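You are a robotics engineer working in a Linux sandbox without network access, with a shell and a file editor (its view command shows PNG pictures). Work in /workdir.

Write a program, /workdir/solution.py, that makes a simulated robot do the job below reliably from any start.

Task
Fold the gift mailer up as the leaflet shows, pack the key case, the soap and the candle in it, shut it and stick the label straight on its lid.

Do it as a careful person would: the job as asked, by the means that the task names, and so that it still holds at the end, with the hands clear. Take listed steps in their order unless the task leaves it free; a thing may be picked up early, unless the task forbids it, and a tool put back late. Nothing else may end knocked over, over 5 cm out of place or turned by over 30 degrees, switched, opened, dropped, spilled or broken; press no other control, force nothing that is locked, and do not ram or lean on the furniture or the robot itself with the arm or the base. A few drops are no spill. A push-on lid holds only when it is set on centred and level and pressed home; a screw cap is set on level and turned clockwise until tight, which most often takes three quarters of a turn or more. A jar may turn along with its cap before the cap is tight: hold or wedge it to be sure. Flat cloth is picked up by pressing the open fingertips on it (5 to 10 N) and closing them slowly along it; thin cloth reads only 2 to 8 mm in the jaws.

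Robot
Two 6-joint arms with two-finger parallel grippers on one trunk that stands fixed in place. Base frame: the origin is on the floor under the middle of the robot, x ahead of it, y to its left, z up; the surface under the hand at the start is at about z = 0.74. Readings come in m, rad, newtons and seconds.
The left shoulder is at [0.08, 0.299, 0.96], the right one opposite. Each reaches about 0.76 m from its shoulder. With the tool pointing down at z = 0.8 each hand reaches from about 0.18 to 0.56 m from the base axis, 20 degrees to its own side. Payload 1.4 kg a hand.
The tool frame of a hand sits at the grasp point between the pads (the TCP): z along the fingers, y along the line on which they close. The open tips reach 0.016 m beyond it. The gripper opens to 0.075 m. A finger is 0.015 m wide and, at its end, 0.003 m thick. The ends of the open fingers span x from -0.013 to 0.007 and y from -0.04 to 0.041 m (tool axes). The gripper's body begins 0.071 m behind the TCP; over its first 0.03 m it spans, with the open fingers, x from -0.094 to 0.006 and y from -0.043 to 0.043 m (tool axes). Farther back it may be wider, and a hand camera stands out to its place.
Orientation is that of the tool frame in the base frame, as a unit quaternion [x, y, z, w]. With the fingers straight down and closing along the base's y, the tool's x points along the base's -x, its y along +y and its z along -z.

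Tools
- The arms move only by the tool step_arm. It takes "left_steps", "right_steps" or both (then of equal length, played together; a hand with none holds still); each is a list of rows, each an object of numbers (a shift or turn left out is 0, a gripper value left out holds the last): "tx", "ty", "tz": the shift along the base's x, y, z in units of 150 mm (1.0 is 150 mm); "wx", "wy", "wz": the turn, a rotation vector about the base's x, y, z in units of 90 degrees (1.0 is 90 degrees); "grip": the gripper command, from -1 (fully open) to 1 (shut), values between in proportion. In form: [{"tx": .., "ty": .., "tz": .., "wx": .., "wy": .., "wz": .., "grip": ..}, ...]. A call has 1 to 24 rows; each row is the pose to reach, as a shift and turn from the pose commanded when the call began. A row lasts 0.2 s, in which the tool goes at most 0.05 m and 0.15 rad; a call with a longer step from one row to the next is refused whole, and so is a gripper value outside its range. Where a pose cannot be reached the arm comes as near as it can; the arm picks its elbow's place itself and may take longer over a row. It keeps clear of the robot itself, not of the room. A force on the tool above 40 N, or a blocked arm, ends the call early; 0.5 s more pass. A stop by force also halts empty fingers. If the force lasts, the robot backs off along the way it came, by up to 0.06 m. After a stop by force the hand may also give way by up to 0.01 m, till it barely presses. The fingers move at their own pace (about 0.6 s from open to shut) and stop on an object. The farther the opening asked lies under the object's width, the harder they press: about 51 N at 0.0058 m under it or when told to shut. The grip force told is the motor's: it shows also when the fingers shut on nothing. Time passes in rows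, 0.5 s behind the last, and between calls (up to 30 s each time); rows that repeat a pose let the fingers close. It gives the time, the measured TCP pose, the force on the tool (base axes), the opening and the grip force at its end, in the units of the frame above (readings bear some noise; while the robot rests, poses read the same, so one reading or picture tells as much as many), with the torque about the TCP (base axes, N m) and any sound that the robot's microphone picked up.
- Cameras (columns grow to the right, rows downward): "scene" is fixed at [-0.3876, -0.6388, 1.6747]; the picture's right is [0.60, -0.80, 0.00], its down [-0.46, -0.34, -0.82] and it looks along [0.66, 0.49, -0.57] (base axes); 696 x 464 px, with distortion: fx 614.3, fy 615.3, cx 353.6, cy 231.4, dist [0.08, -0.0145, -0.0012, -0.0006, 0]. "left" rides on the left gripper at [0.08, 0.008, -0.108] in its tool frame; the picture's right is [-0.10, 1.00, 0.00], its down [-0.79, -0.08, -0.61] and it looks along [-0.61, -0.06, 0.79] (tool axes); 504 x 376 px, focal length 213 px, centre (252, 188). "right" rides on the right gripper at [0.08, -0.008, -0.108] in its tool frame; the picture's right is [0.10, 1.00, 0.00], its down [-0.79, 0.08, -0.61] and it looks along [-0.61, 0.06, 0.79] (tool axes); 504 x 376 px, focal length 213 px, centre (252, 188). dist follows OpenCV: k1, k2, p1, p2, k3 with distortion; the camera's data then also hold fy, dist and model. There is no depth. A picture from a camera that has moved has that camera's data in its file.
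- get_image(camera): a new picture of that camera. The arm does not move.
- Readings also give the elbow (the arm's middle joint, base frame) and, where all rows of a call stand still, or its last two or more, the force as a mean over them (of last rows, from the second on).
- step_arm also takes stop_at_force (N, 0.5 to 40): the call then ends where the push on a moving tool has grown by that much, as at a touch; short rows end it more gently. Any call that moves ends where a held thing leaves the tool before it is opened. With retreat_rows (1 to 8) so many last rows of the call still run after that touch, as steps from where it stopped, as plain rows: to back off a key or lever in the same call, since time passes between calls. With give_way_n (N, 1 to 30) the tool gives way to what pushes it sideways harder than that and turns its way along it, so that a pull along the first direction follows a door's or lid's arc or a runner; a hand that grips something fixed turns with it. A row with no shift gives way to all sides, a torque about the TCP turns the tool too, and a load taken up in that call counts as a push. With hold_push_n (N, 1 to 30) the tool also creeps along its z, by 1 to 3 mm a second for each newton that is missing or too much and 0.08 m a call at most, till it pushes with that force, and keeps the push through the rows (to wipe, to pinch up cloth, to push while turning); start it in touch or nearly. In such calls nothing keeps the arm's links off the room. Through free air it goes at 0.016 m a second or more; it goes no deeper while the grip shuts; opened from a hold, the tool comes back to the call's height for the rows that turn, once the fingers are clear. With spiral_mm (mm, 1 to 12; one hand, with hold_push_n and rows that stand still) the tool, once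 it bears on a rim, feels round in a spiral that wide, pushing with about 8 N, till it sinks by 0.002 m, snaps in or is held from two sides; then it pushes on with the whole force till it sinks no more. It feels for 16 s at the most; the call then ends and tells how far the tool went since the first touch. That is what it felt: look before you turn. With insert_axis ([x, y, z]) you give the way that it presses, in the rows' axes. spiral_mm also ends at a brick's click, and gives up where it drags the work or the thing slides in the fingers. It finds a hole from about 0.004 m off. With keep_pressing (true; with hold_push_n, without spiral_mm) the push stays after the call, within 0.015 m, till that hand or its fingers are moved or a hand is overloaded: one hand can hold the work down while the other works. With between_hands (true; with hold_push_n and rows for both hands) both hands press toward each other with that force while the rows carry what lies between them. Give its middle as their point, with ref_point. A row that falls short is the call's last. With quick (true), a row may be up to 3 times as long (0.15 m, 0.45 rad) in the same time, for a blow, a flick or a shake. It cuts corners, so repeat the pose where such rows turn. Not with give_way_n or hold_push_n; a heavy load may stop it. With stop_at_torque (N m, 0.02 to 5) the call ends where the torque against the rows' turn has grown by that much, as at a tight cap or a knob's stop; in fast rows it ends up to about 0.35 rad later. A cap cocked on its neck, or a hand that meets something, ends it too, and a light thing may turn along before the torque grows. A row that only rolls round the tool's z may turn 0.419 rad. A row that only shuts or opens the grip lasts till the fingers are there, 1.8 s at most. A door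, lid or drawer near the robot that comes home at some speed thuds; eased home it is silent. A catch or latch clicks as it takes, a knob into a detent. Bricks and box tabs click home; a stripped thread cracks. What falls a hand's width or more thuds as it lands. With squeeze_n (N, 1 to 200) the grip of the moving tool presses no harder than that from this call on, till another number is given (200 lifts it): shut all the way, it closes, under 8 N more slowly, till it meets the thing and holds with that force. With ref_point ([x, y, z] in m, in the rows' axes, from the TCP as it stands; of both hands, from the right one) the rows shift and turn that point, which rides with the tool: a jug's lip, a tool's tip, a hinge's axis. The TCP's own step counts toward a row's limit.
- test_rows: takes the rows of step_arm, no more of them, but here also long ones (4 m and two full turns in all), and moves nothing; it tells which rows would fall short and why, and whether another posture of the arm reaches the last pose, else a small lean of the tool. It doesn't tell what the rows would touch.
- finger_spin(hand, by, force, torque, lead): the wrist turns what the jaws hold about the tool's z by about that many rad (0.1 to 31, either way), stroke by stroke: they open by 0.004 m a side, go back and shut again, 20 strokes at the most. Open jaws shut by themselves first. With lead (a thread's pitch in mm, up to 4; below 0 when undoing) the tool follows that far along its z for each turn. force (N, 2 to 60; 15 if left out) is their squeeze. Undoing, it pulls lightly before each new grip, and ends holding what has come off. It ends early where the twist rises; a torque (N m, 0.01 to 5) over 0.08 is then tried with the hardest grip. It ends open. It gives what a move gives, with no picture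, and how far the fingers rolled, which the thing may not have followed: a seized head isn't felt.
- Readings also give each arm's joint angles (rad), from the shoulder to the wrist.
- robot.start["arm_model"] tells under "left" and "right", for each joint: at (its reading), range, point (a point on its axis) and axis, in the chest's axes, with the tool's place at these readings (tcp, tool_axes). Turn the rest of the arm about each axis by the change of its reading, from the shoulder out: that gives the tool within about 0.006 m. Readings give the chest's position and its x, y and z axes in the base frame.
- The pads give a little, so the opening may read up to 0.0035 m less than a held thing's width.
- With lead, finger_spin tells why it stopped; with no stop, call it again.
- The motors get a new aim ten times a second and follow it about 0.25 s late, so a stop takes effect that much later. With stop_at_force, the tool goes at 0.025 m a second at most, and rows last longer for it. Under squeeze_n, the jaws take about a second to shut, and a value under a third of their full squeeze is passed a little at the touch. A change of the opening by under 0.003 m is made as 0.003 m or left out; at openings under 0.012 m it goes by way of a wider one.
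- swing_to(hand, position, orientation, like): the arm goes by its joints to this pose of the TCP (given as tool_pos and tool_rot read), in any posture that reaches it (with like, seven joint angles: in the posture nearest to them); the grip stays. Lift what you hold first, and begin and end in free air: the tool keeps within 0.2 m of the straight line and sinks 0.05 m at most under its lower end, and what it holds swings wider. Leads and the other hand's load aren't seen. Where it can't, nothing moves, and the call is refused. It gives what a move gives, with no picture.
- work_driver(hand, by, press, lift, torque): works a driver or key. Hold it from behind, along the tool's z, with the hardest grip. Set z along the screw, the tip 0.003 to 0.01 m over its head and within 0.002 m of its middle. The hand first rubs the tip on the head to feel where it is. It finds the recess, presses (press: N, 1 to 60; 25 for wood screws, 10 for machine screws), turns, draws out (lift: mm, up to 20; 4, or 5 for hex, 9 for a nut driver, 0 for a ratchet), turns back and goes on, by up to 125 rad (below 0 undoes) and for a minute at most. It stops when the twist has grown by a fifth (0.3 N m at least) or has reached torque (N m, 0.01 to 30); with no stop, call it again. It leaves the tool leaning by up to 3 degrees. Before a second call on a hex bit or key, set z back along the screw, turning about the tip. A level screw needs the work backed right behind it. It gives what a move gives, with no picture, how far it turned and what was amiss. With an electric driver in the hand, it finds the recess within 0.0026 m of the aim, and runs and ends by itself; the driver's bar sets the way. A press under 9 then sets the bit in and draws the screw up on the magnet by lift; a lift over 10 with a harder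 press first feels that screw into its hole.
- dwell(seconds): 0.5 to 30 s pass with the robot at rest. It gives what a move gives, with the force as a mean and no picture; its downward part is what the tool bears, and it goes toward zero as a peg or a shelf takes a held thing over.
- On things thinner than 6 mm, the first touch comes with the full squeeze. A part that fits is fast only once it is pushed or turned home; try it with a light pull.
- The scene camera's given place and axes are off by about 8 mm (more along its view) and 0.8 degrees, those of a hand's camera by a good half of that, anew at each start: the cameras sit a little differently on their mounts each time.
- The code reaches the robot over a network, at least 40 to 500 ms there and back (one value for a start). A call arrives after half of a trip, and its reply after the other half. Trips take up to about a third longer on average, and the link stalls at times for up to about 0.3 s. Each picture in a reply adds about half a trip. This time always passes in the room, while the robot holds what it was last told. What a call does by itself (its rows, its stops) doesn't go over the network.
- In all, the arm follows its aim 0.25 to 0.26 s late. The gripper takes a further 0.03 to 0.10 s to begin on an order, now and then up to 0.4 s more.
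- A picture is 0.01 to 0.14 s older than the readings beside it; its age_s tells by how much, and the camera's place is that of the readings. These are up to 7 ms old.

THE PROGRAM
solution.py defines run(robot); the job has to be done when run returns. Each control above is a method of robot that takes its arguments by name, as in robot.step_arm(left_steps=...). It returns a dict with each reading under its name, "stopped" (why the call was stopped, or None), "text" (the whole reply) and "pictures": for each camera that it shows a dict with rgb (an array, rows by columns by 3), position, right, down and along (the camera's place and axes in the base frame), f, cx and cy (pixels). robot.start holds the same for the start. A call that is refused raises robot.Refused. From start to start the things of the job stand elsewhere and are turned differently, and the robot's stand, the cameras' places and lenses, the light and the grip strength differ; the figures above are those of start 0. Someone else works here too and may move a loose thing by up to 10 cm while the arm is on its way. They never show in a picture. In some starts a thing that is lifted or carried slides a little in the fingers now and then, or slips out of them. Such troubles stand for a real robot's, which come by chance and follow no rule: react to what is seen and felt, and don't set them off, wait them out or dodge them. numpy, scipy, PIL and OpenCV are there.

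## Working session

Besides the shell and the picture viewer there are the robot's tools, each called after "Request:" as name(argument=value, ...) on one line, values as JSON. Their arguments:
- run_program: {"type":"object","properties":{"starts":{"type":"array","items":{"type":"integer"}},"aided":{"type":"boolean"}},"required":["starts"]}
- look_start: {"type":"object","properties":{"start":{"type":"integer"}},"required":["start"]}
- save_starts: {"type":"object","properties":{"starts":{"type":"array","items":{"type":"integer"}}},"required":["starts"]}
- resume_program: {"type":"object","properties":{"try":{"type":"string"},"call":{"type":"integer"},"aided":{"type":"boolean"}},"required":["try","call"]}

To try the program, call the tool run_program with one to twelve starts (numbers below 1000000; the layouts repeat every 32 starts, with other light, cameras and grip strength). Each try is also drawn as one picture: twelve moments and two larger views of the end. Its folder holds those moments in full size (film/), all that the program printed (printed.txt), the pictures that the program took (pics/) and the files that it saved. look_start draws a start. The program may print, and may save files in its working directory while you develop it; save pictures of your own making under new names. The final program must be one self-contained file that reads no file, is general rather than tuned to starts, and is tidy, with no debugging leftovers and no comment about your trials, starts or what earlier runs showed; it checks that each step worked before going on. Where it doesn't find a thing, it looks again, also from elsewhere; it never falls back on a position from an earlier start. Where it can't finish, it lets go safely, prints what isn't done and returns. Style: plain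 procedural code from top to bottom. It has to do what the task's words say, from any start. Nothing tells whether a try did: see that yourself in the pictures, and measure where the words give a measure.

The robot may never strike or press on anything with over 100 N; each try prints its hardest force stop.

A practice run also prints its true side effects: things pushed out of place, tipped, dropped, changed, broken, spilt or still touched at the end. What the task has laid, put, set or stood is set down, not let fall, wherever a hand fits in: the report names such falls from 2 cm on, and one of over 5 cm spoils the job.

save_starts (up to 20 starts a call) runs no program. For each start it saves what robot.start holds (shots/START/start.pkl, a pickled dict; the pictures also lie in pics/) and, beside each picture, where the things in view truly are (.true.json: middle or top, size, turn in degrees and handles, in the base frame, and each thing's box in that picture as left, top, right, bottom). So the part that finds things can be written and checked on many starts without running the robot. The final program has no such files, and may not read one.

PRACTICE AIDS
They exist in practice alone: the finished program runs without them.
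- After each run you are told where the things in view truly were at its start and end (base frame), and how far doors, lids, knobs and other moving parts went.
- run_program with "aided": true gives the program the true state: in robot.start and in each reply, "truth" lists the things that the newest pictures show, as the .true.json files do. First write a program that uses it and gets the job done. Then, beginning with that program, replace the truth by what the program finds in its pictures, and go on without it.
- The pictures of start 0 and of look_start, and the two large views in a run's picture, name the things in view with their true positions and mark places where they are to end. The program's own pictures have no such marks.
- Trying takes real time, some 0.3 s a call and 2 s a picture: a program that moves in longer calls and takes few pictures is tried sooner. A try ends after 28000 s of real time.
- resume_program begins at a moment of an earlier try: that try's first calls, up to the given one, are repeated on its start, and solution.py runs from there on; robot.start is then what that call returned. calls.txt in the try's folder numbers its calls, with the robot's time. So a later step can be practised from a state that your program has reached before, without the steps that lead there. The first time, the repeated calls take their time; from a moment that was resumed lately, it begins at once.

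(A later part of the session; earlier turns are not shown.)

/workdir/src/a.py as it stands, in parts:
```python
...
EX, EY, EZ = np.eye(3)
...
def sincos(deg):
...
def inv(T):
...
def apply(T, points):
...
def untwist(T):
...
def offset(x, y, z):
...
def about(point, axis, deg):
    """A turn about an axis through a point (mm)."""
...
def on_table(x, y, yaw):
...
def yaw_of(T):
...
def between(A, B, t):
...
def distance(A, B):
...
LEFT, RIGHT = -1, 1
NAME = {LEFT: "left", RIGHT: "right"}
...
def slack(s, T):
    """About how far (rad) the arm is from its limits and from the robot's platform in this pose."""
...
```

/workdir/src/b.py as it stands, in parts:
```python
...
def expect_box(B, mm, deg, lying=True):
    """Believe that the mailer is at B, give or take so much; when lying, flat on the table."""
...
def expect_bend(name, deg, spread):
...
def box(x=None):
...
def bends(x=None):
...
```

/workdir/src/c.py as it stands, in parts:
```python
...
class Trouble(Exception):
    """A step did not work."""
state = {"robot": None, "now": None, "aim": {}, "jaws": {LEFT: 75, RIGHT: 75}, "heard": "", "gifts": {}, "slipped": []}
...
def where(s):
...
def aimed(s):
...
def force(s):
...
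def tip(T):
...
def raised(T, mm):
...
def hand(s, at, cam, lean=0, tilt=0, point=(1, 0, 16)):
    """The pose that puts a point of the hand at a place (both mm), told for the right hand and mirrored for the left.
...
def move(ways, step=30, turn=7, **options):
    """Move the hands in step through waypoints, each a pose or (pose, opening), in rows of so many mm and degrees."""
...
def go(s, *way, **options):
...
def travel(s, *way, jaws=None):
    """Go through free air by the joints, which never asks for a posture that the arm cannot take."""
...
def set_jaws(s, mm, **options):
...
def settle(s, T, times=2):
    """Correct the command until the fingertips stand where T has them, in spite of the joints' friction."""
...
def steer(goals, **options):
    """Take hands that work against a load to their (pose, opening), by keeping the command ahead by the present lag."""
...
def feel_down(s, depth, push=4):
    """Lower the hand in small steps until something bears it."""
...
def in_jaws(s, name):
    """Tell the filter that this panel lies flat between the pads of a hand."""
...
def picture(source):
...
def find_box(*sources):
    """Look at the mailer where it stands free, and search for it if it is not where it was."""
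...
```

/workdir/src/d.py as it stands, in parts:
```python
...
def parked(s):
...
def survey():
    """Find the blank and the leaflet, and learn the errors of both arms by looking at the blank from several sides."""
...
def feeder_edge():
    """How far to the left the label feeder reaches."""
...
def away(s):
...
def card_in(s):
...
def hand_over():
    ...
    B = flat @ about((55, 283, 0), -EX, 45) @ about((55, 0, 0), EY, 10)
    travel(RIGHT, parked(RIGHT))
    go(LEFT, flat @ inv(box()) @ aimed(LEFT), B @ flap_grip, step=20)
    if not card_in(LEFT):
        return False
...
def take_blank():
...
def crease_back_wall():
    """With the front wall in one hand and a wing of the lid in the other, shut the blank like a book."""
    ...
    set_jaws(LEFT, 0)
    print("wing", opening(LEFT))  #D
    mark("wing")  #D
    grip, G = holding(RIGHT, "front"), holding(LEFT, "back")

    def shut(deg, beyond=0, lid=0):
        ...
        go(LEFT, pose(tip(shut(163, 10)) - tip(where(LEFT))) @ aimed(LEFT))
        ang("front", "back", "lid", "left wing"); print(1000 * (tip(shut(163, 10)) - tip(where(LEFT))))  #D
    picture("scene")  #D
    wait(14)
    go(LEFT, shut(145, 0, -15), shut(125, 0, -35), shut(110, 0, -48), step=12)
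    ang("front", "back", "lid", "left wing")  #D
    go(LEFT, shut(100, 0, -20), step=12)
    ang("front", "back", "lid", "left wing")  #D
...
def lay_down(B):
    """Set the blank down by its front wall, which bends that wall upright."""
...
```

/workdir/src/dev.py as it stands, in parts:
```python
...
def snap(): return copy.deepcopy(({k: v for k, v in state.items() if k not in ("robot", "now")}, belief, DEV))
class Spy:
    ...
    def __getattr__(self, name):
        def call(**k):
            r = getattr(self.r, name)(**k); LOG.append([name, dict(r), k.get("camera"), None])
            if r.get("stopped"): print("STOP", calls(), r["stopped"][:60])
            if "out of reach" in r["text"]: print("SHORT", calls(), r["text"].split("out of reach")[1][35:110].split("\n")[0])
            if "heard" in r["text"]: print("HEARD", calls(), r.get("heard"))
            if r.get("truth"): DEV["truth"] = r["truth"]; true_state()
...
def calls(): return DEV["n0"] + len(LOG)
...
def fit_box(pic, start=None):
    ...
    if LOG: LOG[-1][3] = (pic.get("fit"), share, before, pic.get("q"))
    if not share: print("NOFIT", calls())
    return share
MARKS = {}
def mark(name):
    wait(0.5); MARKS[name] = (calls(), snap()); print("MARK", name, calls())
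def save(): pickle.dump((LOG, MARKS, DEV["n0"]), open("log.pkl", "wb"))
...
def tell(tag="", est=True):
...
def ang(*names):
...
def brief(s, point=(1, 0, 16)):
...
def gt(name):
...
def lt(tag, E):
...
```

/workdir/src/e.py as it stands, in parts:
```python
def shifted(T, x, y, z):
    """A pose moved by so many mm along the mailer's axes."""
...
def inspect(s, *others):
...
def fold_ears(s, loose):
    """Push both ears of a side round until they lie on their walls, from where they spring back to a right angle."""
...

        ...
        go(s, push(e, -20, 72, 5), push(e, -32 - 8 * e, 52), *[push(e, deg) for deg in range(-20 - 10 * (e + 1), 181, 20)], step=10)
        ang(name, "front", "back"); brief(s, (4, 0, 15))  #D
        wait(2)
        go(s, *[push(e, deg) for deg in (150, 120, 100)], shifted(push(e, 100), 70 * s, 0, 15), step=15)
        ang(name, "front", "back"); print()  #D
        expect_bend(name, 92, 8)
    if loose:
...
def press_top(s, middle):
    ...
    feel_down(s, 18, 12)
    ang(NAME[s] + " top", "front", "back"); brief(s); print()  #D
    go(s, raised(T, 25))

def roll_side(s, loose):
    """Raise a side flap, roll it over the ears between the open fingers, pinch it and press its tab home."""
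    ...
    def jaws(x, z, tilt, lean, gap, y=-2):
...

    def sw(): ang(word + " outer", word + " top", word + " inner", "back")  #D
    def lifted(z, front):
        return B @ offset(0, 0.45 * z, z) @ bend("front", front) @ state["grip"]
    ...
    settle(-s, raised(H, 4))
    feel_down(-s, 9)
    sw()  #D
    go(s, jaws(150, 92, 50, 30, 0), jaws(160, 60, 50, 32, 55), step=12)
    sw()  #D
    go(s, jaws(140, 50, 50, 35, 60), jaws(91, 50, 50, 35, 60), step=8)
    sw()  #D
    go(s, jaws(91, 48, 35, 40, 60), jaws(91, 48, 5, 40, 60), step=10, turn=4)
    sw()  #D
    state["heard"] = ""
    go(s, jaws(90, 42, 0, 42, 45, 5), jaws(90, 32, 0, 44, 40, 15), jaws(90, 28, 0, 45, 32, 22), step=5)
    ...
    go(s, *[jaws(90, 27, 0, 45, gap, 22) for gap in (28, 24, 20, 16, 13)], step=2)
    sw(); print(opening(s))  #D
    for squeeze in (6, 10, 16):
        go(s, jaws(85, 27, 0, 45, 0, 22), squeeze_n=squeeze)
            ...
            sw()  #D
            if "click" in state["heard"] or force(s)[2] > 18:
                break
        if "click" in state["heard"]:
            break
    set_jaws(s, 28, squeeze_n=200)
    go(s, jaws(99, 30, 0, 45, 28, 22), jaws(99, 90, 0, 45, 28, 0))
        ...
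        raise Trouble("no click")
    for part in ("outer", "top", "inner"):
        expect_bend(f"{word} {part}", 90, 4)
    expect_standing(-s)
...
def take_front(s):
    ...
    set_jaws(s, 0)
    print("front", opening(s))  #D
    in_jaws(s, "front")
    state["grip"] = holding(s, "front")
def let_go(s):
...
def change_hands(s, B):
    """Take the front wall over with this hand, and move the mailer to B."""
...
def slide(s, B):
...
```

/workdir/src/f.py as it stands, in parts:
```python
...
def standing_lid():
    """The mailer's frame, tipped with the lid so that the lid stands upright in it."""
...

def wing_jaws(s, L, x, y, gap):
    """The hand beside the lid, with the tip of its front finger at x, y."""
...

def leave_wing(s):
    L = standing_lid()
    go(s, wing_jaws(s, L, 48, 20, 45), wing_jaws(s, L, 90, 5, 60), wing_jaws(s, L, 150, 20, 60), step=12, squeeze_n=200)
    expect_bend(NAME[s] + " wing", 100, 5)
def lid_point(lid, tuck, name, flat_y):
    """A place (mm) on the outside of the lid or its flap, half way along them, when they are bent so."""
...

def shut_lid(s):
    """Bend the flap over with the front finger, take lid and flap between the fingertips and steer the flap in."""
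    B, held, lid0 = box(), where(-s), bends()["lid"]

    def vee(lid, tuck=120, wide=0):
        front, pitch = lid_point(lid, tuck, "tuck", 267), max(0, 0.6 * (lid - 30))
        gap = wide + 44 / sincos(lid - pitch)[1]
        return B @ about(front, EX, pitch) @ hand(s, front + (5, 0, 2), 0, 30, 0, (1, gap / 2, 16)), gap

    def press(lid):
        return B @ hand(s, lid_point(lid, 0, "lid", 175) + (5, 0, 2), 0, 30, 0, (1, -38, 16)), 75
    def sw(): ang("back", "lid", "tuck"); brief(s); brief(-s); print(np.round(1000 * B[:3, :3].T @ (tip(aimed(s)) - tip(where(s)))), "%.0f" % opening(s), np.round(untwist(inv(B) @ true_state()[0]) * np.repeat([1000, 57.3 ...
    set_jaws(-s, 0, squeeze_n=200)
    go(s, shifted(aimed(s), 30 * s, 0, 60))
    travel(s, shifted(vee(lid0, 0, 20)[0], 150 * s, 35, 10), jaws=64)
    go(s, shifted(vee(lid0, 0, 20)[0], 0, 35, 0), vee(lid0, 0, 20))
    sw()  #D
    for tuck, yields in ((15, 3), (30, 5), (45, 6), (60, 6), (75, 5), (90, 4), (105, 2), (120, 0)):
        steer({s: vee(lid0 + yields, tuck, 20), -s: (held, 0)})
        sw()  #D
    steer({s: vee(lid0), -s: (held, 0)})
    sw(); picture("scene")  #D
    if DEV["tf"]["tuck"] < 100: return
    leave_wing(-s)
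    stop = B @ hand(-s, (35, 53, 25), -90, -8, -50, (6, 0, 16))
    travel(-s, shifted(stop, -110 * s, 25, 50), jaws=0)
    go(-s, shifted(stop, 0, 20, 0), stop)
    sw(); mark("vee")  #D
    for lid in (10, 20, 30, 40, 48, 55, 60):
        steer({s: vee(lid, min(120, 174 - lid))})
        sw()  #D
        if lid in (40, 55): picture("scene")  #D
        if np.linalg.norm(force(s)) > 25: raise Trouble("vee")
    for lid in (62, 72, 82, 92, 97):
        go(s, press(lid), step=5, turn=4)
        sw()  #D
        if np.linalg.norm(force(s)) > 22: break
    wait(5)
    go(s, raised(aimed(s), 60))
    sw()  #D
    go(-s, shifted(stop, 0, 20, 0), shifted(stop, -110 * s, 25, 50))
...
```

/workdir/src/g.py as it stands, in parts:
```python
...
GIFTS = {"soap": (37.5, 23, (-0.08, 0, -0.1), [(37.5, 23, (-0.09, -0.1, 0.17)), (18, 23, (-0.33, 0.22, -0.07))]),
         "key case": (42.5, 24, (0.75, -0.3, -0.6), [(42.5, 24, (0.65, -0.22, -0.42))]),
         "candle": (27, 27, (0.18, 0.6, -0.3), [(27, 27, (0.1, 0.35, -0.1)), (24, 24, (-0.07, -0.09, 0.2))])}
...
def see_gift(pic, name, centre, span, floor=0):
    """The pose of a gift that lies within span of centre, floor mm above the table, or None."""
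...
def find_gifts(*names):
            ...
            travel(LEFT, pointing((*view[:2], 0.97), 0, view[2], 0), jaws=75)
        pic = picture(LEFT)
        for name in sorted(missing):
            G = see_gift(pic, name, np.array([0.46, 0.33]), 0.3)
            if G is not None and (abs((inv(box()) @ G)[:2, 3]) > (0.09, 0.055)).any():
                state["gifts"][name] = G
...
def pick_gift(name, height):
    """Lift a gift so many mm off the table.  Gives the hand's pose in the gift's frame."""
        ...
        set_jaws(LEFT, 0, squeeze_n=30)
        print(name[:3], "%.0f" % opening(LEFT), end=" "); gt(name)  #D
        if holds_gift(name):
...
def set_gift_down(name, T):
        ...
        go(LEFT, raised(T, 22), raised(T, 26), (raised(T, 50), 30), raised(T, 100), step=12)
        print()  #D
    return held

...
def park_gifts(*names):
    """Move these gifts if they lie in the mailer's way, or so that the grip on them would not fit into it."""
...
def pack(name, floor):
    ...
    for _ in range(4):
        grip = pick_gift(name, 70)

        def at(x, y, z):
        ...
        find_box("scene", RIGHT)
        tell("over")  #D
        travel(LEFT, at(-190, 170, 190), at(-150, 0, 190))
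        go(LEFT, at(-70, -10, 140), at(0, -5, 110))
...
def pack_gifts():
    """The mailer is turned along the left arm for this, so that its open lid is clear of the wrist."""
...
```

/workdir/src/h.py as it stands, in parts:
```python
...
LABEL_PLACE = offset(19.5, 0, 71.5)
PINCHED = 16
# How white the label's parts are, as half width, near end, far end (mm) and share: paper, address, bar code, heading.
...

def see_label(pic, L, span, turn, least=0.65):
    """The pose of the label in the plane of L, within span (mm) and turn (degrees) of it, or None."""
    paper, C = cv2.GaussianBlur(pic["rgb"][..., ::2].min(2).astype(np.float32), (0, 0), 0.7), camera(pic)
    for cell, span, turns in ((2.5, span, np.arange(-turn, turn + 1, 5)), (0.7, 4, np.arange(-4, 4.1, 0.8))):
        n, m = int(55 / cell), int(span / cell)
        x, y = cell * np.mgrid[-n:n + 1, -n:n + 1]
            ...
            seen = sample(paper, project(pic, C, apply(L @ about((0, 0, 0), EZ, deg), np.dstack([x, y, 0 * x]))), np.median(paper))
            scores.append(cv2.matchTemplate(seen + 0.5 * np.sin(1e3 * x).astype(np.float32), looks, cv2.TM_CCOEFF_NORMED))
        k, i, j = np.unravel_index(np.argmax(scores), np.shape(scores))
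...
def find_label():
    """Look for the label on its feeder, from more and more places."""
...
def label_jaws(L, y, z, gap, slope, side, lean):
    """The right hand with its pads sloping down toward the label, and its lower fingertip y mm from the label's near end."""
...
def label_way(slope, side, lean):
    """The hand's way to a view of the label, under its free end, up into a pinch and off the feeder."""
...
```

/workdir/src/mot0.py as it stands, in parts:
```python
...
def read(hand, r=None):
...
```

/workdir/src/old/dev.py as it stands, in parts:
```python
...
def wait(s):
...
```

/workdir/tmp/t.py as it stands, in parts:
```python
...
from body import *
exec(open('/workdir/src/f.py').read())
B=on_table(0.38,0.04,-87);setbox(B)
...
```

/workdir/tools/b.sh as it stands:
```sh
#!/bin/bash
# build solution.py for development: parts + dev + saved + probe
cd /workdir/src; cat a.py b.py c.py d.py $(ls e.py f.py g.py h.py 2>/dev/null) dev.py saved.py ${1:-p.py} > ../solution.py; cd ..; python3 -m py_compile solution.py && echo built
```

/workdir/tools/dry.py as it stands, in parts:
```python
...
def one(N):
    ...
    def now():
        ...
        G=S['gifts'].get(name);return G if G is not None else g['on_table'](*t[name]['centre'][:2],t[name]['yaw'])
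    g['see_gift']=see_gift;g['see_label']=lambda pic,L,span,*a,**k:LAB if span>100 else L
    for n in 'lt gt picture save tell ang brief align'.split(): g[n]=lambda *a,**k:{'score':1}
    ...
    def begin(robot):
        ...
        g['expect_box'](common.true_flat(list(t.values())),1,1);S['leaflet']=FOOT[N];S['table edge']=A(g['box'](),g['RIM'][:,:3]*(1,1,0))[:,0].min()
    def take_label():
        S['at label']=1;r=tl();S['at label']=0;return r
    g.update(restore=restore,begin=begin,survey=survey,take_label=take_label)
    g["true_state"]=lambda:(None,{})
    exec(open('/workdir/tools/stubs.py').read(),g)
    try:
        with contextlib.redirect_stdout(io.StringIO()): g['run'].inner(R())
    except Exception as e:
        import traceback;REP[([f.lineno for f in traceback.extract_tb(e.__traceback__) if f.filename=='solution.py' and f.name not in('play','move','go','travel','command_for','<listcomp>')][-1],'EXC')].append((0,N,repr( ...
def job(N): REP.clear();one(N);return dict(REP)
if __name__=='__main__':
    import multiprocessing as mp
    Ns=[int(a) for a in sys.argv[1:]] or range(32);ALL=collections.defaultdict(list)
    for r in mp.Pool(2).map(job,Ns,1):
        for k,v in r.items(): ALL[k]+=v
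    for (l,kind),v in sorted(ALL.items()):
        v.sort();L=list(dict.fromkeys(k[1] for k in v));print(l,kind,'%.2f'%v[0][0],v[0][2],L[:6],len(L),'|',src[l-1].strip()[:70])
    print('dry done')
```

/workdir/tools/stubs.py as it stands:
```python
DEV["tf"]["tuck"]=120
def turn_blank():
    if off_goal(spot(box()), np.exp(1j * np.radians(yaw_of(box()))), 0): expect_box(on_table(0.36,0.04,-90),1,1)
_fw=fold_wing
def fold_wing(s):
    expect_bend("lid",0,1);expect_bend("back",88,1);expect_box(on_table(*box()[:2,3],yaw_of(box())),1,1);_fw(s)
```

```bash
cd /workdir && python3 - <<'E'
s=open('src/h.py').read()
s=s.replace('PINCHED = 16','PINCHED = 24')
s=s.replace('''def see_label(pic, L, span, turn, least=0.65):
    """The pose of the label in the plane of L, within span (mm) and turn (degrees) of it, or None."""''','''def see_label(pic, L, span, turn, least=0.65, hidden=0):
    """The pose of the label in the plane of L, within span (mm) and turn (degrees) of it, or None.  Its near end may be hidden."""''')
s=s.replace('''        n, m = int(55 / cell), int(span / cell)''','''        n, m, cut = int(55 / cell), int(span / cell), int(hidden / cell)''')
s=s.replace('''            scores.append(cv2.matchTemplate(seen + 0.5 * np.sin(1e3 * x).astype(np.float32), looks, cv2.TM_CCOEFF_NORMED))''','''            seen += 0.5 * np.sin(1e3 * x)
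            scores.append(cv2.matchTemplate(seen[:, cut:], looks[:, cut:], cv2.TM_CCOEFF_NORMED))''')
a=s.index('def take_label():')
s=s[:a]+'''def take_label():
    """Pinch the end of the label that stands out from its feeder, and peel it off.  Gives how the hand is turned to it."""
    options = [(slope, side, lean) for slope in (55, 45, 65, 72, 77) for side in (1, -1) for lean in (0, 15, -15, -30)]
    for _ in range(5):
        stance = max(options, key=lambda o: min(0.12, *[slack(RIGHT, T) for T, _ in label_way(*o)]) - abs(o[2]) / 500)
        view = label_way(*stance)[0][0]
        travel(RIGHT, raised(view, 40), view, jaws=75)
        L = see_label(picture(RIGHT), state["label"], 30, 10)
        print(stance, L is not None and np.round(1000 * untwist(inv(state["label"]) @ L)[:2]), end=" ")  #D
        if L is None:
            find_label()
            continue
        state["label"] = L
        _, above, before, under, up, pinch, *off = label_way(*stance)
        go(RIGHT, above, before, step=12)
        settle(RIGHT, before[0])
        go(RIGHT, under, up, step=3)
        go(RIGHT, pinch, step=1.6)
        set_jaws(RIGHT, 0)
        lt("pinch", L)  #D
        go(RIGHT, *off, step=6)
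        if see_label(picture("scene"), L, 8, 5, 0.8) is None:
            return stance[1:]
    raise Trouble("the label could not be taken off its feeder")


def over_label():
    return box() @ hand(LEFT, (-35, 60, 150), 0, 22)


def turn_box():
    """Push the shut mailer out and round, so that it faces the right arm."""
    for _ in range(4):
        B, turn, far = box(), -58 - yaw_of(box()), 1000 * (0.44 - box()[0, 3])
        if abs(turn) < 12 and far < 20:
            return
        far = max(far, 25)
        x = np.clip(190 * turn / far, -65, 65)

        def push(x, y, z):
            return B @ hand(RIGHT, (x, y, z), 0, 10, 20)
        travel(RIGHT, push(x, -75, 130), jaws=0)
        go(RIGHT, push(x, -70, 30), step=20)
        go(RIGHT, push(x - 0.15 * far, 1.2 * far - 58, 30), step=8)
        go(RIGHT, push(x, 1.2 * far - 80, 30), push(x, 1.2 * far - 85, 130))
        expect_box(B @ offset(-0.25 * far, 0.9 * far, 0) @ about((0, 0, 0), EZ, x * far / 190), 20, 15)
        move({RIGHT: [away(RIGHT)], LEFT: [(over_label(), 75)]})
        find_box("scene", LEFT, RIGHT)
        tell("turned %.3f %.3f %.0f" % (*box()[:2, 3], yaw_of(box())))  #D
    raise Trouble("the mailer could not be turned toward the label")


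def hanging(T, side, lean):
    """The plane of a label that droops from the pads of a hand at T."""
    return T @ inv(label_jaws(np.eye(4), PINCHED, 0, 0, 0, side, lean)[0]) @ about((0, PINCHED - 45, 0), -EX, 7)


def lay_label(side, lean):
    """Lay the label on the lid, far end first, and hold it down with a finger while the other hand lets go."""
    place, error = box() @ LABEL_PLACE, np.eye(4)

    def at(chord, z=0, back=0, gap=0):
        sn, cs = sincos(chord)
        return label_jaws(place @ inv(error), 90 - (90 - PINCHED) * cs - back, (90 - PINCHED) * sn + z, gap, 30, side, lean)
    travel(LEFT, over_label(), jaws=75)
    find_box("scene", LEFT)
    place = box() @ LABEL_PLACE
    travel(RIGHT, at(37, 70, 30)[0])
    go(RIGHT, at(37, 12))
    settle(RIGHT, at(37, 12)[0])
    pic = picture(LEFT)
    fit_box(pic)
    place, L = box() @ LABEL_PLACE, hanging(where(RIGHT), side, lean)
    seen = see_label(pic, L, 15, 10, 0.55, 38)
    print("hover %.2f" % pic["score"], seen is not None and np.round(untwist(inv(L) @ seen) * np.repeat([1000, 57.3], 3))[[0, 1, 5]], end=" ")  #D
    if seen is None:
        return False
    error = inv(L) @ seen
    go(RIGHT, at(37, 6))
    settle(RIGHT, at(37, 6)[0])
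    go(RIGHT, *[at(chord) for chord in (37, 30, 22, 14, 6, 3)], step=3)
    settle(RIGHT, at(3)[0])
    go(LEFT, (dab(0, 30, 30), 0))
    for y in (30, 12):
        go(LEFT, dab(0, y, 8), dab(0, y, 3), step=10)
        feel_down(LEFT, 12)
    go(RIGHT, at(3, 0, 0, 12), at(3, 0, 45, 12), step=2)
    go(RIGHT, at(3, 60, 60, 12))
    return True


def dab(x, y, z):
    return box() @ LABEL_PLACE @ hand(LEFT, (x, y, z), 0, 30)


def press_label():
    """Dab the label down all over, from its middle outward, as deep as the finger presses now."""
    depth = 1000 * apply(inv(box() @ LABEL_PLACE), tip(aimed(LEFT)))[2]
    places = [(x, y) for y in (0, -13, -26, -39, 13, 26, 39) for x in (0, -22, 22)]
    go(LEFT, raised(aimed(LEFT), 12), *[dab(x, y, depth + z) for x, y in places for z in (12, 0, 0, 12)], step=14)
    go(LEFT, dab(0, 30, 30), (over_label(), 75))


def stick_label():
    turn_box()
    for _ in range(3):
        if lay_label(*take_label()):
            break
    else:
        raise Trouble("the label is not in the fingers")
    press_label()
    travel(RIGHT, parked(RIGHT))
    find_box("scene", LEFT)
    L = see_label(picture(LEFT), box() @ LABEL_PLACE, 25, 15)
    if L is None:
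        raise Trouble("the label is not to be seen on the lid")
    miss, askew = distance(box() @ LABEL_PLACE, L)
    print("seen %.0f %.0f" % (1000 * miss, np.degrees(askew)), end=" "); lt("end", box() @ LABEL_PLACE)  #D
    if miss > 0.01 or askew > 0.1:
        raise Trouble("the label does not sit straight in its place")
'''
open('src/h.py','w').write(s)

s=open('src/f.py').read()
a=s.index('def wing_jaws(');b=s.index('def leave_wing(')
s=s[:a]+'''def wing_jaws(s, L, x, y, gap, z=126):
    """The hand beside the lid, with the tip of its front finger at x, y."""
    return L @ hand(s, (x, y, z), 180, -55, 0, (1, -gap / 2 - 1, 16)), gap


def fold_wing(s):
    """Push a wing forward and round with the front finger, then pinch it flat on the lid."""
    for _ in range(3):
        L = standing_lid()

        def push(deg, r=42):
            sn, cs = sincos(deg)
            return wing_jaws(s, L, 77.5 + r * cs + 4 * sn, 51.5 - r * sn + 4 * cs, 58)
        travel(s, wing_jaws(s, L, 180, 78, 58, 170)[0], jaws=58)
        go(s, wing_jaws(s, L, 160, 78, 58, 145), wing_jaws(s, L, 120, 78, 58), wing_jaws(s, L, 120, 64, 58))
        go(s, *map(push, (0, 20, 40, 60, 80, 105, 130)), step=8)
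        go(s, wing_jaws(s, L, 48, 43, 10), step=4)
        go(s, wing_jaws(s, L, 48, 48, 0), squeeze_n=25)
        ang(NAME[s] + " wing", "lid", "back"); print(opening(s), end=" ")  #D
        if 3.8 < opening(s) < 9:
            return
        leave_wing(s)
        expect_bend(NAME[s] + " wing", 50, 40)
        inspect(s)
    raise Trouble(f"the {NAME[s]} wing could not be folded")


'''+s[b:]
s=s.replace('wing_jaws(s, L, 90, 5, 60), wing_jaws(s, L, 150, 20, 60), step=12','wing_jaws(s, L, 90, 5, 60), wing_jaws(s, L, 150, 20, 60, 145), step=12')
a=s.index('def shut_lid(s):')
s=s[:a]+'''def shut_lid(s):
    """Bend the flap over with the front finger, take lid and flap between the fingertips and steer the flap in."""
    B, held, lid0 = box(), where(-s), bends()["lid"]

    def vee(lid, tuck=120, wide=0):
        front, pitch = lid_point(lid, tuck, "tuck", 267), max(0, 0.6 * (lid - 30))
        gap = wide + 44 / sincos(lid - pitch)[1]
        return B @ about(front, EX, pitch) @ hand(s, front + (5, 0, 2), 0, 30, 0, (1, gap / 2, 16)), gap

    def press(lid):
        return B @ hand(s, lid_point(lid, 0, "lid", 175) + (5, 0, 2), 0, 30, 0, (1, -38, 16)), 75
    set_jaws(-s, 0, squeeze_n=200)
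    go(s, shifted(aimed(s), 30 * s, 0, 50))
    travel(s, shifted(vee(lid0, 0, 20)[0], 150 * s, 28, 5), jaws=64)
    go(s, shifted(vee(lid0, 0, 20)[0], 0, 28, 0), vee(lid0, 0, 20))
    for tuck, yields in ((15, 3), (30, 5), (45, 6), (60, 6), (75, 5), (90, 4), (105, 2), (120, 0)):
        steer({s: vee(lid0 + yields, tuck, 20), -s: (held, 0)})
    steer({s: vee(lid0), -s: (held, 0)})
    ang("back", "lid", "tuck")  #D
    leave_wing(-s)
    stop = B @ hand(-s, (35, 53, 25), -90, -8, -50, (6, 0, 16))
    travel(-s, shifted(stop, -110 * s, 25, 70), jaws=0)
    go(-s, shifted(stop, -50 * s, 25, 15), shifted(stop, 0, 20, 0), stop)
    for lid in (10, 20, 30, 40, 48, 55, 60, 64):
        steer({s: vee(lid, min(120, 174 - lid))})
        if lid in (40, 55, 64): ang("lid", "tuck", "left wing", "right wing")  #D
        if np.linalg.norm(force(s)) > 25:
            raise Trouble("the lid jams")
    for lid in (62, 72, 82, 92, 97):
        go(s, press(lid), step=5, turn=4)
        if lid in (62, 97): ang("lid", "tuck")  #D
        if np.linalg.norm(force(s)) > 22:
            break
    wait(5)
    go(s, raised(aimed(s), 70))
    go(-s, shifted(stop, 0, 20, 0), shifted(stop, -50 * s, 25, 15), shifted(stop, -90 * s, 25, 110))


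def shut_box():
    find_box("scene", RIGHT)
    take_front(LEFT)
    y = max(0.02, feeder_edge() + 0.25)
    slide(LEFT, on_table(0.34, y, -90 + 130 * y))
    fold_wing(RIGHT)
    let_go(LEFT)
    expect_box(box(), 6, 4)
    expect_bend("lid", bends()["lid"], 4)
    expect_bend("right wing", 172, 1)
    in_jaws(RIGHT, "lid")
    inspect(LEFT)
    tell("pinched")  #D
    fold_wing(LEFT)
    wait(8)
    leave_wing(LEFT)
    mark("wings")  #D
    shut_lid(LEFT)
    for name, deg, spread in (("front", 89.5, 0.5), ("back", 90.5, 0.7), ("lid", 88, 3), ("tuck", 90, 1), ("left wing", 103, 1), ("right wing", 103, 1)):
        expect_bend(name, deg, spread)
    travel(RIGHT, away(RIGHT))
    travel(LEFT, over_label(), jaws=75)
    find_box("scene", LEFT, RIGHT)
    tell("shut"); mark("shut")  #D
    if bends()["lid"] < 82:
        raise Trouble("the lid is not shut")
'''
open('src/f.py','w').write(s)

s=open('src/e.py').read()
s=s.replace('''    for part in ("outer", "top", "inner"):
        expect_bend(f"{word} {part}", 90, 4)''','''    for part, deg, spread in (("outer", 89.7, 0.4), ("top", 87, 1), ("inner", 93, 1), ("front ear", 90, 1), ("back ear", 90, 1)):
        expect_bend(f"{word} {part}", deg, spread)''')
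s=s.replace('''    def sw(): ang(word + " outer", word + " top", word + " inner", "back")  #D\n''','''    def sw(): ang(word + " outer", word + " top", word + " inner")  #D\n''')
s=s.replace('''    feel_down(-s, 9)
    sw()  #D
''','''    feel_down(-s, 9)
''').replace('''jaws(160, 60, 50, 32, 55), step=12)
    sw()  #D
''','''jaws(160, 60, 50, 32, 55), step=12)
''').replace('''jaws(91, 48, 5, 40, 60), step=10, turn=4)
    sw()  #D
''','''jaws(91, 48, 5, 40, 60), step=10, turn=4)
''').replace('''            sw()  #D
            if "click"''','''            if "click"''').replace('''        if "click" in state["heard"]:
            break
''','''        sw(); ang("front", "back")  #D
        if "click" in state["heard"]:
            break
''').replace('''    sw(); print(opening(s))  #D\n''','''    sw()  #D\n''').replace('''    ang(NAME[s] + " top", "front", "back"); brief(s); print()  #D\n''','')
s=s.replace('''        ang(name, "front", "back"); brief(s, (4, 0, 15))  #D\n''','''        ang(name)  #D\n''').replace('''        ang(name, "front", "back"); print()  #D\n''','')
s=s.replace('''    print("front", opening(s))  #D\n''','''    if not card_in(s):
        raise Trouble("the front wall could not be gripped")
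''')
s+='''

def fold_box():
    take_blank()
    crease_back_wall()
    y = max(-0.02, feeder_edge() + 0.255)
    lay_down(on_table(0.387, y, -92 + 70 * y))
    mark("laid")  #D
    fold_ears(LEFT, True)
    roll_side(LEFT, True)
    mark("rolled")  #D
    change_hands(LEFT, on_table(0.38, max(0.04, feeder_edge() + 0.325), -86))
    fold_ears(RIGHT, False)
    roll_side(RIGHT, False)
    mark("rolled2")  #D
'''
open('src/e.py','w').write(s)
s=open('src/d.py').read()
s=s.replace('''        ang("front", "back", "lid", "left wing"); print(1000 * (tip(shut(163, 10)) - tip(where(LEFT))))  #D
    picture("scene")  #D
''','''    ang("front", "back", "lid")  #D
''').replace('''    ang("front", "back", "lid", "left wing")  #D\n''','').replace('print("wing", opening(LEFT))  #D\n    mark("wing")  #D','print("wing", opening(LEFT), end=" ")  #D')
s=s.replace('go(LEFT, flat @ inv(box()) @ aimed(LEFT), B @ flap_grip, step=20)','go(LEFT, between(box(), flat, 0.6) @ inv(box()) @ aimed(LEFT), B @ flap_grip, step=20)')
open('src/d.py','w').write(s)
s=open('src/dev.py').read()
s=s.replace('''wait(0.5); MARKS[name] = (calls(), snap()); print("MARK", name, calls())''','''wait(0.5); MARKS[name] = (calls(), snap()); print("MARK", name, calls())''')
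s=s.replace('''            if "heard" in r["text"]: print("HEARD", calls(), r.get("heard"))''','''            if "heard" in r["text"]: print("HEARD", str(r.get("heard"))[:12], end=" ")''')
s=s.replace('''            if r.get("stopped"): print("STOP", calls(), r["stopped"][:60])''','''            if r.get("stopped"): print("STOP", calls(), r["stopped"][:30], end=" ")''')
s=s.replace('''print("NOFIT", calls())''','''print("NOFIT", calls(), end=" ")''')
open('src/dev.py','w').write(s)
s=open('src/g.py').read()
s=s.replace('''        tell("over")  #D\n''','')
s=s.replace('''        pic = picture(LEFT)
        inside_now = see_gift(pic, name, box()[:2, 3], 0.05, floor)
        print("packed", name, pic["score"], inside_now is not None and 1000 * (inv(box()) @ inside_now)[:2, 3]); tell()  #D
''','''        pic = picture(LEFT)
        inside_now = see_gift(pic, name, box()[:2, 3], 0.05, floor)
        print("packed %.2f" % pic["score"], end=" "); gt(name)  #D
''')
s=s.replace('''        grip = pick_gift(name, 70)
''','''        park_gifts(name)
        grip = pick_gift(name, 70)
''').replace('        print()  #D\n','')
s=s.replace('''        print(name[:3], "%.0f" % opening(LEFT), end=" "); gt(name)  #D''','''        print(name[:3], "%.0f" % opening(LEFT), end=" ")  #D''')
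open('src/g.py','w').write(s)
E
cat > src/p.py <<'E'
@guarded
def run(robot):
    begin(Spy(robot)); survey(); find_label(); travel(RIGHT, parked(RIGHT)); park_gifts(*GIFTS)
    fold_box(); pack_gifts(); mark("packed"); shut_box(); stick_label()
E
cat >> tools/stubs.py <<'E'
_op=opening
def opening(s):
    import sys; return 6 if sys._getframe(1).f_code.co_name=="fold_wing" else _op(s)
E
sed -i "s/g\['see_label'\]=lambda pic,L,span,\*a,\*\*k:LAB if span>100 else L/g['see_label']=lambda pic,L,span,*a,**k:LAB if span>100 else L if span>8 else None/" tools/dry.py
tools/b.sh && time python3 tools/dry.py 0 4 5 6 15 21 22 23 25 7 | cut -c1-170
```

```text
built
957 card feeder 3.38  [23, 25, 6, 7, 5, 22] 6 | if not find_blank("scene", -s, s):
957 card leaflet 1.80  [15, 25, 22] 3 | if not find_blank("scene", -s, s):
960 card feeder 3.38  [23, 25, 6, 7, 5, 22] 6 | look(s)
960 card leaflet 1.80  [15, 25, 22] 3 | look(s)
982 -1 slack 0.02  [0] 1 | go(LEFT, between(box(), flat, 0.6) @ inv(box()) @ aimed(LEFT), B @ fla
987 1 slack 0.02 wrist x=0.207 [0, 15, 25] 3 | travel(RIGHT, *[backed(B @ WALL_GRIP @ offset(0, 15, 0), mm) for mm in
1030 -1 slack 0.05 J4:0.05  [0, 15, 25] 3 | travel(LEFT, backed(B @ wing_grip, 100), backed(B @ wing_grip, 70))
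1118 1 feeder 11.52  [25] 1 | travel(s, push(e, 5, 85, 45 if e < 0 else 25), jaws=0)
1119 1 feeder 8.33  [25] 1 | go(s, push(e, -20, 72, 5), push(e, -32 - 8 * e, 52), *[push(e, deg) fo
1153 1 feeder 16.99  [7, 15] 2 | move({s: [jaws(200, 45, 50, 22, 0, 5), jaws(184, 72, 50, 30, 0)], -s: 
1271 1 slack 0.05 J6:0.05  [15, 6, 23, 4, 7, 25] 6 | go(s, wing_jaws(s, L, 48, 20, 45), wing_jaws(s, L, 90, 5, 60), wing_ja
1610 1 slack 0.05 wrist x=0.211 [25] 1 | go(RIGHT, pinch, step=1.6)
1611 1 slack 0.05 wrist x=0.211 [25] 1 | set_jaws(RIGHT, 0)
1634 1 slack -0.03 wrist x=0.201 [22, 5, 21, 0, 25, 7] 10 | travel(RIGHT, push(x, -75, 130), jaws=0)
1634 hands 2.00 rail/rail [0, 5, 21, 22, 7, 25] 10 | travel(RIGHT, push(x, -75, 130), jaws=0)
1635 1 slack -0.03 wrist x=0.202 [22, 5, 21, 0, 25, 7] 10 | go(RIGHT, push(x, -70, 30), step=20)
1636 hands 0.00 f-/motor [0, 4, 5, 6, 7, 15] 10 | go(RIGHT, push(x - 0.15 * far, 1.2 * far - 58, 30), step=8)
1637 hands 0.00 tip-/f+ [0, 4, 5, 6, 7, 15] 10 | go(RIGHT, push(x, 1.2 * far - 80, 30), push(x, 1.2 * far - 85, 130))
1639 hands 0.00 f-/f+ [0, 4, 5, 6, 7, 15] 10 | move({RIGHT: [away(RIGHT)], LEFT: [(over_label(), 75)]})
1677 hands 24.00 rail/rail [6] 1 | go(LEFT, dab(0, y, 8), dab(0, y, 3), step=10)
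1678 hands 22.00 rail/rail [6] 1 | feel_down(LEFT, 12)
1679 1 slack 0.06 wrist x=0.212 [6] 1 | go(RIGHT, at(3, 0, 0, 12), at(3, 0, 45, 12), step=2)
1679 hands 15.00 rail/f- [6, 0, 4, 5, 7, 15] 10 | go(RIGHT, at(3, 0, 0, 12), at(3, 0, 45, 12), step=2)
1680 1 slack -0.04 wrist x=0.200 [6, 4, 23, 15, 7] 5 | go(RIGHT, at(3, 60, 60, 12))
1692 hands 0.00 rail/tip- [6, 25, 0, 4, 5, 7] 10 | go(LEFT, raised(aimed(LEFT), 12), *[dab(x, y, depth + z) for x, y in p
dry done
real	2m31.277s
user	4m49.094s
sys	0m0.280s
```

```bash
cd /workdir && python3 - <<'E'
s=open('src/h.py').read()
s=s.replace('(x, y, z), 0, 10, 20)','(x, y, z), 0, 10, 14)')
s=s.replace('''        move({RIGHT: [away(RIGHT)], LEFT: [(over_label(), 75)]})
''','''        travel(RIGHT, away(RIGHT))
''')
s=s.replace('''    go(RIGHT, at(3, 60, 60, 12))
''','''    go(RIGHT, shifted(aimed(RIGHT), 70, 0, 30))
    travel(RIGHT, away(RIGHT))
''')
s=s.replace('''    press_label()
    travel(RIGHT, parked(RIGHT))
''','''    press_label()
''')
open('src/h.py','w').write(s)
s=open('src/f.py').read()
s=s.replace('''    travel(RIGHT, away(RIGHT))
    travel(LEFT, over_label(), jaws=75)
''','''    move({s: [(away(s), 75)] for s in NAME})
''')
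open('src/f.py','w').write(s)
E
tools/b.sh && time python3 tools/dry.py 0 6 7 22 | grep -v card| cut -c1-170
```

```text
built
982 -1 slack 0.02  [0] 1 | go(LEFT, between(box(), flat, 0.6) @ inv(box()) @ aimed(LEFT), B @ fla
987 1 slack 0.02 wrist x=0.207 [0] 1 | travel(RIGHT, *[backed(B @ WALL_GRIP @ offset(0, 15, 0), mm) for mm in
1030 -1 slack 0.05 J4:0.05  [0] 1 | travel(LEFT, backed(B @ wing_grip, 100), backed(B @ wing_grip, 70))
1153 1 feeder 16.99  [7] 1 | move({s: [jaws(200, 45, 50, 22, 0, 5), jaws(184, 72, 50, 30, 0)], -s: 
1271 1 slack 0.05 J6:0.05  [6, 7] 2 | go(s, wing_jaws(s, L, 48, 20, 45), wing_jaws(s, L, 90, 5, 60), wing_ja
1676 hands 24.00 rail/rail [6] 1 | go(LEFT, dab(0, y, 8), dab(0, y, 3), step=10)
1677 hands 22.00 rail/rail [6] 1 | feel_down(LEFT, 12)
1678 1 slack 0.06 wrist x=0.212 [6] 1 | go(RIGHT, at(3, 0, 0, 12), at(3, 0, 45, 12), step=2)
1678 hands 15.00 rail/f- [6, 0, 7, 22] 4 | go(RIGHT, at(3, 0, 0, 12), at(3, 0, 45, 12), step=2)
1680 hands 12.00 rail/f- [6, 22] 2 | travel(RIGHT, away(RIGHT))
dry done
real	0m58.975s
user	1m50.203s
sys	0m0.199s
```

Request:
run_program(starts=[0,7,1,29,25,14,22,12], aided=true)

```text
start 0: the program ran to its end; ended at 279 s after 162 calls; force stops 0; side effects: gift box front is still touched; picture: runs/060_start0/film.png
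truly, at the start (base frame, m): gift mailer middle [0.321, 0.067, 0.741], turned -92.0 degrees; key case middle [0.398, 0.435, 0.748], turned -178.0 degrees; gift mailer inside top [0.325, 0.067, 0.743], turned -92.0 degrees; soap middle [0.473, 0.303, 0.748], turned -167.0 degrees; candle middle [0.578, 0.405, 0.749], turned -177.0 degrees; label middle [0.5, -0.338, 0.815], turned -56.0 degrees; gift mailer right front ear middle [0.231, -0.037, 0.741], turned to -0.0 degrees (shut 90.0, open 0.0); gift mailer right outer wall middle [0.315, -0.056, 0.741], turned to -0.0 degrees (shut 90.0, open 0.0); gift mailer right wall top middle [0.314, -0.094, 0.741], turned to -0.0 degrees (shut 90.0, open 0.0); gift mailer right inner wall middle [0.312, -0.13, 0.741], turned to -0.0 degrees (shut 90.0, open 0.0); gift mailer front wall middle [0.235, 0.071, 0.741], turned to -0.0 degrees (shut 90.0, open 0.0); gift mailer left inner wall middle [0.329, 0.265, 0.741], turned to -0.0 degrees (shut 90.0, open 0.0); gift mailer right back ear middle [0.4, -0.044, 0.741], turned to 0.0 degrees (shut 90.0, open 0.0); gift mailer left wall top middle [0.327, 0.228, 0.741], turned to -0.0 degrees (shut 90.0, open 0.0); gift mailer left outer wall middle [0.326, 0.19, 0.741], turned to -0.0 degrees (shut 90.0, open 0.0); gift mailer left front ear middle [0.241, 0.178, 0.741], turned to -0.0 degrees (shut 90.0, open 0.0)
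truly, at the end (base frame, m): gift mailer middle [0.409, 0.027, 0.742], turned -91.0 degrees; key case middle [0.398, 0.435, 0.748], turned -178.0 degrees; gift mailer inside top [0.413, 0.026, 0.743], turned -91.0 degrees; soap middle [0.36, 0.561, 0.748], turned -137.0 degrees; candle middle [0.505, 0.504, 0.749], turned -157.0 degrees; label middle [0.5, -0.338, 0.815], turned -56.0 degrees; gift mailer left inner wall middle [0.411, 0.128, 0.815], turned to 67.9 degrees (shut 90.0, open 0.0); gift mailer right front ear middle [0.352, -0.08, 0.774], turned to 0.0 degrees (shut 90.0, open 0.0); gift mailer front wall middle [0.354, 0.027, 0.775], turned to 83.2 degrees (shut 90.0, open 0.0); gift mailer left wall top middle [0.411, 0.159, 0.798], turned to 37.9 degrees (shut 90.0, open 0.0); gift mailer left front ear middle [0.378, 0.112, 0.777], turned to 90.3 degrees (shut 90.0, open 0.0); gift mailer left back ear middle [0.451, 0.109, 0.78], turned to 94.2 degrees (shut 90.0, open 0.0); gift mailer left outer wall middle [0.411, 0.137, 0.768], turned to 50.5 degrees (shut 90.0, open 0.0); gift mailer right outer wall middle [0.407, -0.096, 0.742], turned to 0.7 degrees (shut 90.0, open 0.0); gift mailer left lid wing middle [0.501, 0.127, 0.853], turned to -1.3 degrees (shut 90.0, open 0.0); gift mailer lid middle [0.499, 0.025, 0.854], turned to -1.6 degrees (shut 90.0, open 0.0)
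truly, parts that move: gift mailer right front ear turns from 90 (shut) to 0 (open) degrees: -0 at the start, -0 to -0 on the way, 0 at the end; gift mailer right outer wall turns from 90 (shut) to 0 (open) degrees: -0 at the start, -1.4 to 1.8 on the way, 0.7 at the end; gift mailer right wall top turns from 90 (shut) to 0 (open) degrees: -0 at the start, -0 to 0.1 on the way, 0.1 at the end; gift mailer right inner wall turns from 90 (shut) to 0 (open) degrees: -0 at the start, -0 to 0.1 on the way, 0 at the end; gift mailer front wall turns from 90 (shut) to 0 (open) degrees: -0 at the start, -10.3 to 85.6 on the way, 83.2 at the end; gift mailer left inner wall turns from 90 (shut) to 0 (open) degrees: -0 at the start, -2.4 to 114.9 on the way, 67.9 at the end; gift mailer right back ear turns from 90 (shut) to 0 (open) degrees: 0 at the start, -13.7 to 0.5 on the way, -13.4 at the end; gift mailer left wall top turns from 90 (shut) to 0 (open) degrees: -0 at the start, -2.2 to 71.7 on the way, 37.9 at the end
7 leaflet 0.660 survey [0 0 -0|0 -0 -0] 
label (0.41, -0.33, 6, 0) 0.50 -0.34
can 52 soa 45 at 0.314 0.069 -92 is 0.314 0.069 -92
flap 2.1 NOFIT 72 NOFIT 73 lifted [2 -1 -12|0 5 -0] 
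wall 2.7 NOFIT 79 NOFIT 80 handed [2 -1 2|0 0 -0] 
NOFIT 84 book [5 -2 1|-2 1 -0] 
wing 2.0 <-8 146 30> creased [1 -2 1|-1 0 0] fr=-3 lbe=-24
laid [0 0 3|0 1 -0] fr=86 ba=76 rbe=-14
MARK laid 111
<172> <168> ears [-0 2 1|0 0 -0] fr=85 lfe=97/91 ba=68 li=-2 rbe=-13
<94 41 11> <91 67 91> <90 67 110> <90 67 113> <83 70> <90 68 112> <83 70> <90 67 112> <82 69> FAILED Trouble('no click') [('run', 1793), ('fold_box', 1227), ('roll_side', 1179)]

start 7: the program ran to its end; ended at 99 s after 49 calls; force stops 0; side effects: none; picture: runs/060_start7/film.png
truly, at the start (base frame, m): gift mailer middle [0.425, 0.04, 0.741], turned -83.0 degrees; key case middle [0.408, 0.523, 0.748], turned -42.0 degrees; gift mailer inside top [0.429, 0.04, 0.743], turned -83.0 degrees; soap middle [0.423, 0.375, 0.748], turned 59.0 degrees; candle middle [0.671, 0.258, 0.749], turned 16.0 degrees; label middle [0.389, -0.262, 0.815], turned -114.0 degrees; gift mailer right front ear middle [0.354, -0.077, 0.741], turned to -0.0 degrees (shut 90.0, open 0.0); gift mailer front wall middle [0.34, 0.029, 0.741], turned to 0.0 degrees (shut 90.0, open 0.0); gift mailer left inner wall middle [0.401, 0.236, 0.741], turned to -0.0 degrees (shut 90.0, open 0.0); gift mailer left wall top middle [0.405, 0.199, 0.741], turned to -0.0 degrees (shut 90.0, open 0.0); gift mailer right outer wall middle [0.44, -0.082, 0.741], turned to -0.0 degrees (shut 90.0, open 0.0); gift mailer right wall top middle [0.444, -0.12, 0.741], turned to -0.0 degrees (shut 90.0, open 0.0); gift mailer right inner wall middle [0.449, -0.157, 0.741], turned to -0.0 degrees (shut 90.0, open 0.0); gift mailer left outer wall middle [0.41, 0.162, 0.741], turned to -0.0 degrees (shut 90.0, open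 0.0); gift mailer left front ear middle [0.328, 0.136, 0.741], turned to -0.0 degrees (shut 90.0, open 0.0); label feeder middle [0.424, -0.278, 0.777], turned -114.0 degrees
truly, at the end (base frame, m): gift mailer middle [0.425, 0.04, 0.741], turned -83.0 degrees; key case middle [0.408, 0.523, 0.748], turned -42.0 degrees; gift mailer inside top [0.429, 0.04, 0.743], turned -83.0 degrees; soap middle [0.498, 0.461, 0.748], turned 20.0 degrees; candle middle [0.732, 0.321, 0.749], turned 12.0 degrees; label middle [0.389, -0.262, 0.815], turned -114.0 degrees; gift mailer left lid wing middle [0.581, 0.162, 0.741], turned to 0.0 degrees (shut 90.0, open 0.0); gift mailer tuck flap middle [0.674, 0.07, 0.741], turned to -0.0 degrees (shut 90.0, open 0.0); gift mailer left back ear middle [0.496, 0.157, 0.741], turned to 0.0 degrees (shut 90.0, open 0.0); gift mailer lid middle [0.594, 0.06, 0.741], turned to -0.0 degrees (shut 90.0, open 0.0); leaflet middle [0.864, 0.06, 0.873], turned -90.0 degrees; gift mailer back wall middle [0.51, 0.05, 0.741], turned to -0.0 degrees (shut 90.0, open 0.0); gift mailer left inner wall middle [0.401, 0.236, 0.741], turned to -0.0 degrees (shut 90.0, open 0.0); gift mailer left wall top middle [0.405, 0.199, 0.741], turned to -0.0 degrees (shut 90.0, open 0.0); gift mailer left outer wall middle [0.41, 0.162, 0.741], turned to -0.0 degrees (shut 90.0, open 0.0); gift mailer right lid wing middle [0.606, -0.041, 0.741], turned to 0.0 degrees (shut 90.0, open 0.0)
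truly, parts that move: gift mailer right front ear turns from 90 (shut) to 0 (open) degrees: -0 at the start, -0 to -0 on the way, -0 at the end; gift mailer front wall turns from 90 (shut) to 0 (open) degrees: 0 at the start, 0 to 0 on the way, 0 at the end; gift mailer left inner wall turns from 90 (shut) to 0 (open) degrees: -0 at the start, -0 to -0 on the way, -0 at the end; gift mailer left wall top turns from 90 (shut) to 0 (open) degrees: -0 at the start, -0 to -0 on the way, -0 at the end; gift mailer right outer wall turns from 90 (shut) to 0 (open) degrees: -0 at the start, -0 to -0 on the way, -0 at the end; gift mailer right wall top turns from 90 (shut) to 0 (open) degrees: -0 at the start, -0 to -0 on the way, -0 at the end; gift mailer right inner wall turns from 90 (shut) to 0 (open) degrees: -0 at the start, -0 to -0 on the way, -0 at the end; gift mailer left outer wall turns from 90 (shut) to 0 (open) degrees: -0 at the start, -0 to -0 on the way, -0 at the end
7 leaflet 0.760 survey [0 0 -0|0 -0 -0] 
label (0.41, -0.33, 6, 0) 0.38 -0.27
soa 45 can 0 FAILED Trouble('the candle is out of reach') [('run', 1792), ('park_gifts', 1500), ('park_gift', 1484), ('pick_gift', 1452)]

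start 1: the program ran to its end; ended at 316 s after 181 calls; force stops 0; side effects: none; picture: runs/060_start1/film.png
truly, at the start (base frame, m): gift mailer middle [0.476, 0.043, 0.741], turned 119.0 degrees; key case middle [0.288, 0.488, 0.748], turned -33.0 degrees; gift mailer inside top [0.472, 0.041, 0.743], turned 119.0 degrees; soap middle [0.304, 0.351, 0.748], turned -180.0 degrees; candle middle [0.408, 0.374, 0.749], turned -90.0 degrees; label middle [0.293, -0.325, 0.815], turned -112.0 degrees; label feeder middle [0.328, -0.34, 0.777], turned -112.0 degrees; gift mailer right inner wall middle [0.381, 0.217, 0.741], turned to -0.0 degrees (shut 90.0, open 0.0); gift mailer right wall top middle [0.399, 0.184, 0.741], turned to -0.0 degrees (shut 90.0, open 0.0); gift mailer right outer wall middle [0.417, 0.151, 0.741], turned to -0.0 degrees (shut 90.0, open 0.0); gift mailer right back ear middle [0.35, 0.097, 0.741], turned to 0.0 degrees (shut 90.0, open 0.0); gift mailer left lid wing middle [0.375, -0.128, 0.741], turned to 0.0 degrees (shut 90.0, open 0.0); gift mailer right lid wing middle [0.278, 0.052, 0.741], turned to 0.0 degrees (shut 90.0, open 0.0); gift mailer right front ear middle [0.499, 0.178, 0.741], turned to -0.0 degrees (shut 90.0, open 0.0); gift mailer tuck flap middle [0.255, -0.077, 0.741], turned to -0.0 degrees (shut 90.0, open 0.0); gift mailer left back ear middle [0.453, -0.092, 0.741], turned to 0.0 degrees (shut 90.0, open 0.0)
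truly, at the end (base frame, m): gift mailer middle [0.382, 0.102, 0.741], turned 153.0 degrees; key case middle [0.288, 0.488, 0.748], turned -33.0 degrees; gift mailer inside top [0.38, 0.099, 0.743], turned 153.0 degrees; soap middle [0.386, 0.563, 0.748], turned -142.0 degrees; candle middle [0.434, 0.455, 0.749], turned -79.0 degrees; label middle [0.293, -0.325, 0.815], turned -112.0 degrees; label feeder middle [0.328, -0.34, 0.777], turned -112.0 degrees; gift mailer front wall middle [0.42, 0.179, 0.742], turned to 0.1 degrees (shut 90.0, open 0.0); gift mailer right front ear middle [0.323, 0.226, 0.742], turned to 0.0 degrees (shut 90.0, open 0.0); gift mailer left front ear middle [0.516, 0.129, 0.742], turned to 0.1 degrees (shut 90.0, open 0.0); gift mailer left lid wing middle [0.397, -0.096, 0.742], turned to 0.1 degrees (shut 90.0, open 0.0); gift mailer right outer wall middle [0.272, 0.157, 0.742], turned to 0.5 degrees (shut 90.0, open 0.0); gift mailer right wall top middle [0.238, 0.174, 0.742], turned to -0.1 degrees (shut 90.0, open 0.0); gift mailer tuck flap middle [0.269, -0.122, 0.742], turned to 0.1 degrees (shut 90.0, open 0.0); gift mailer right inner wall middle [0.205, 0.191, 0.742], turned to 0.2 degrees (shut 90.0, open 0.0); gift mailer left outer wall middle [0.491, 0.047, 0.742], turned to 0.0 degrees (shut 90.0, open 0.0)
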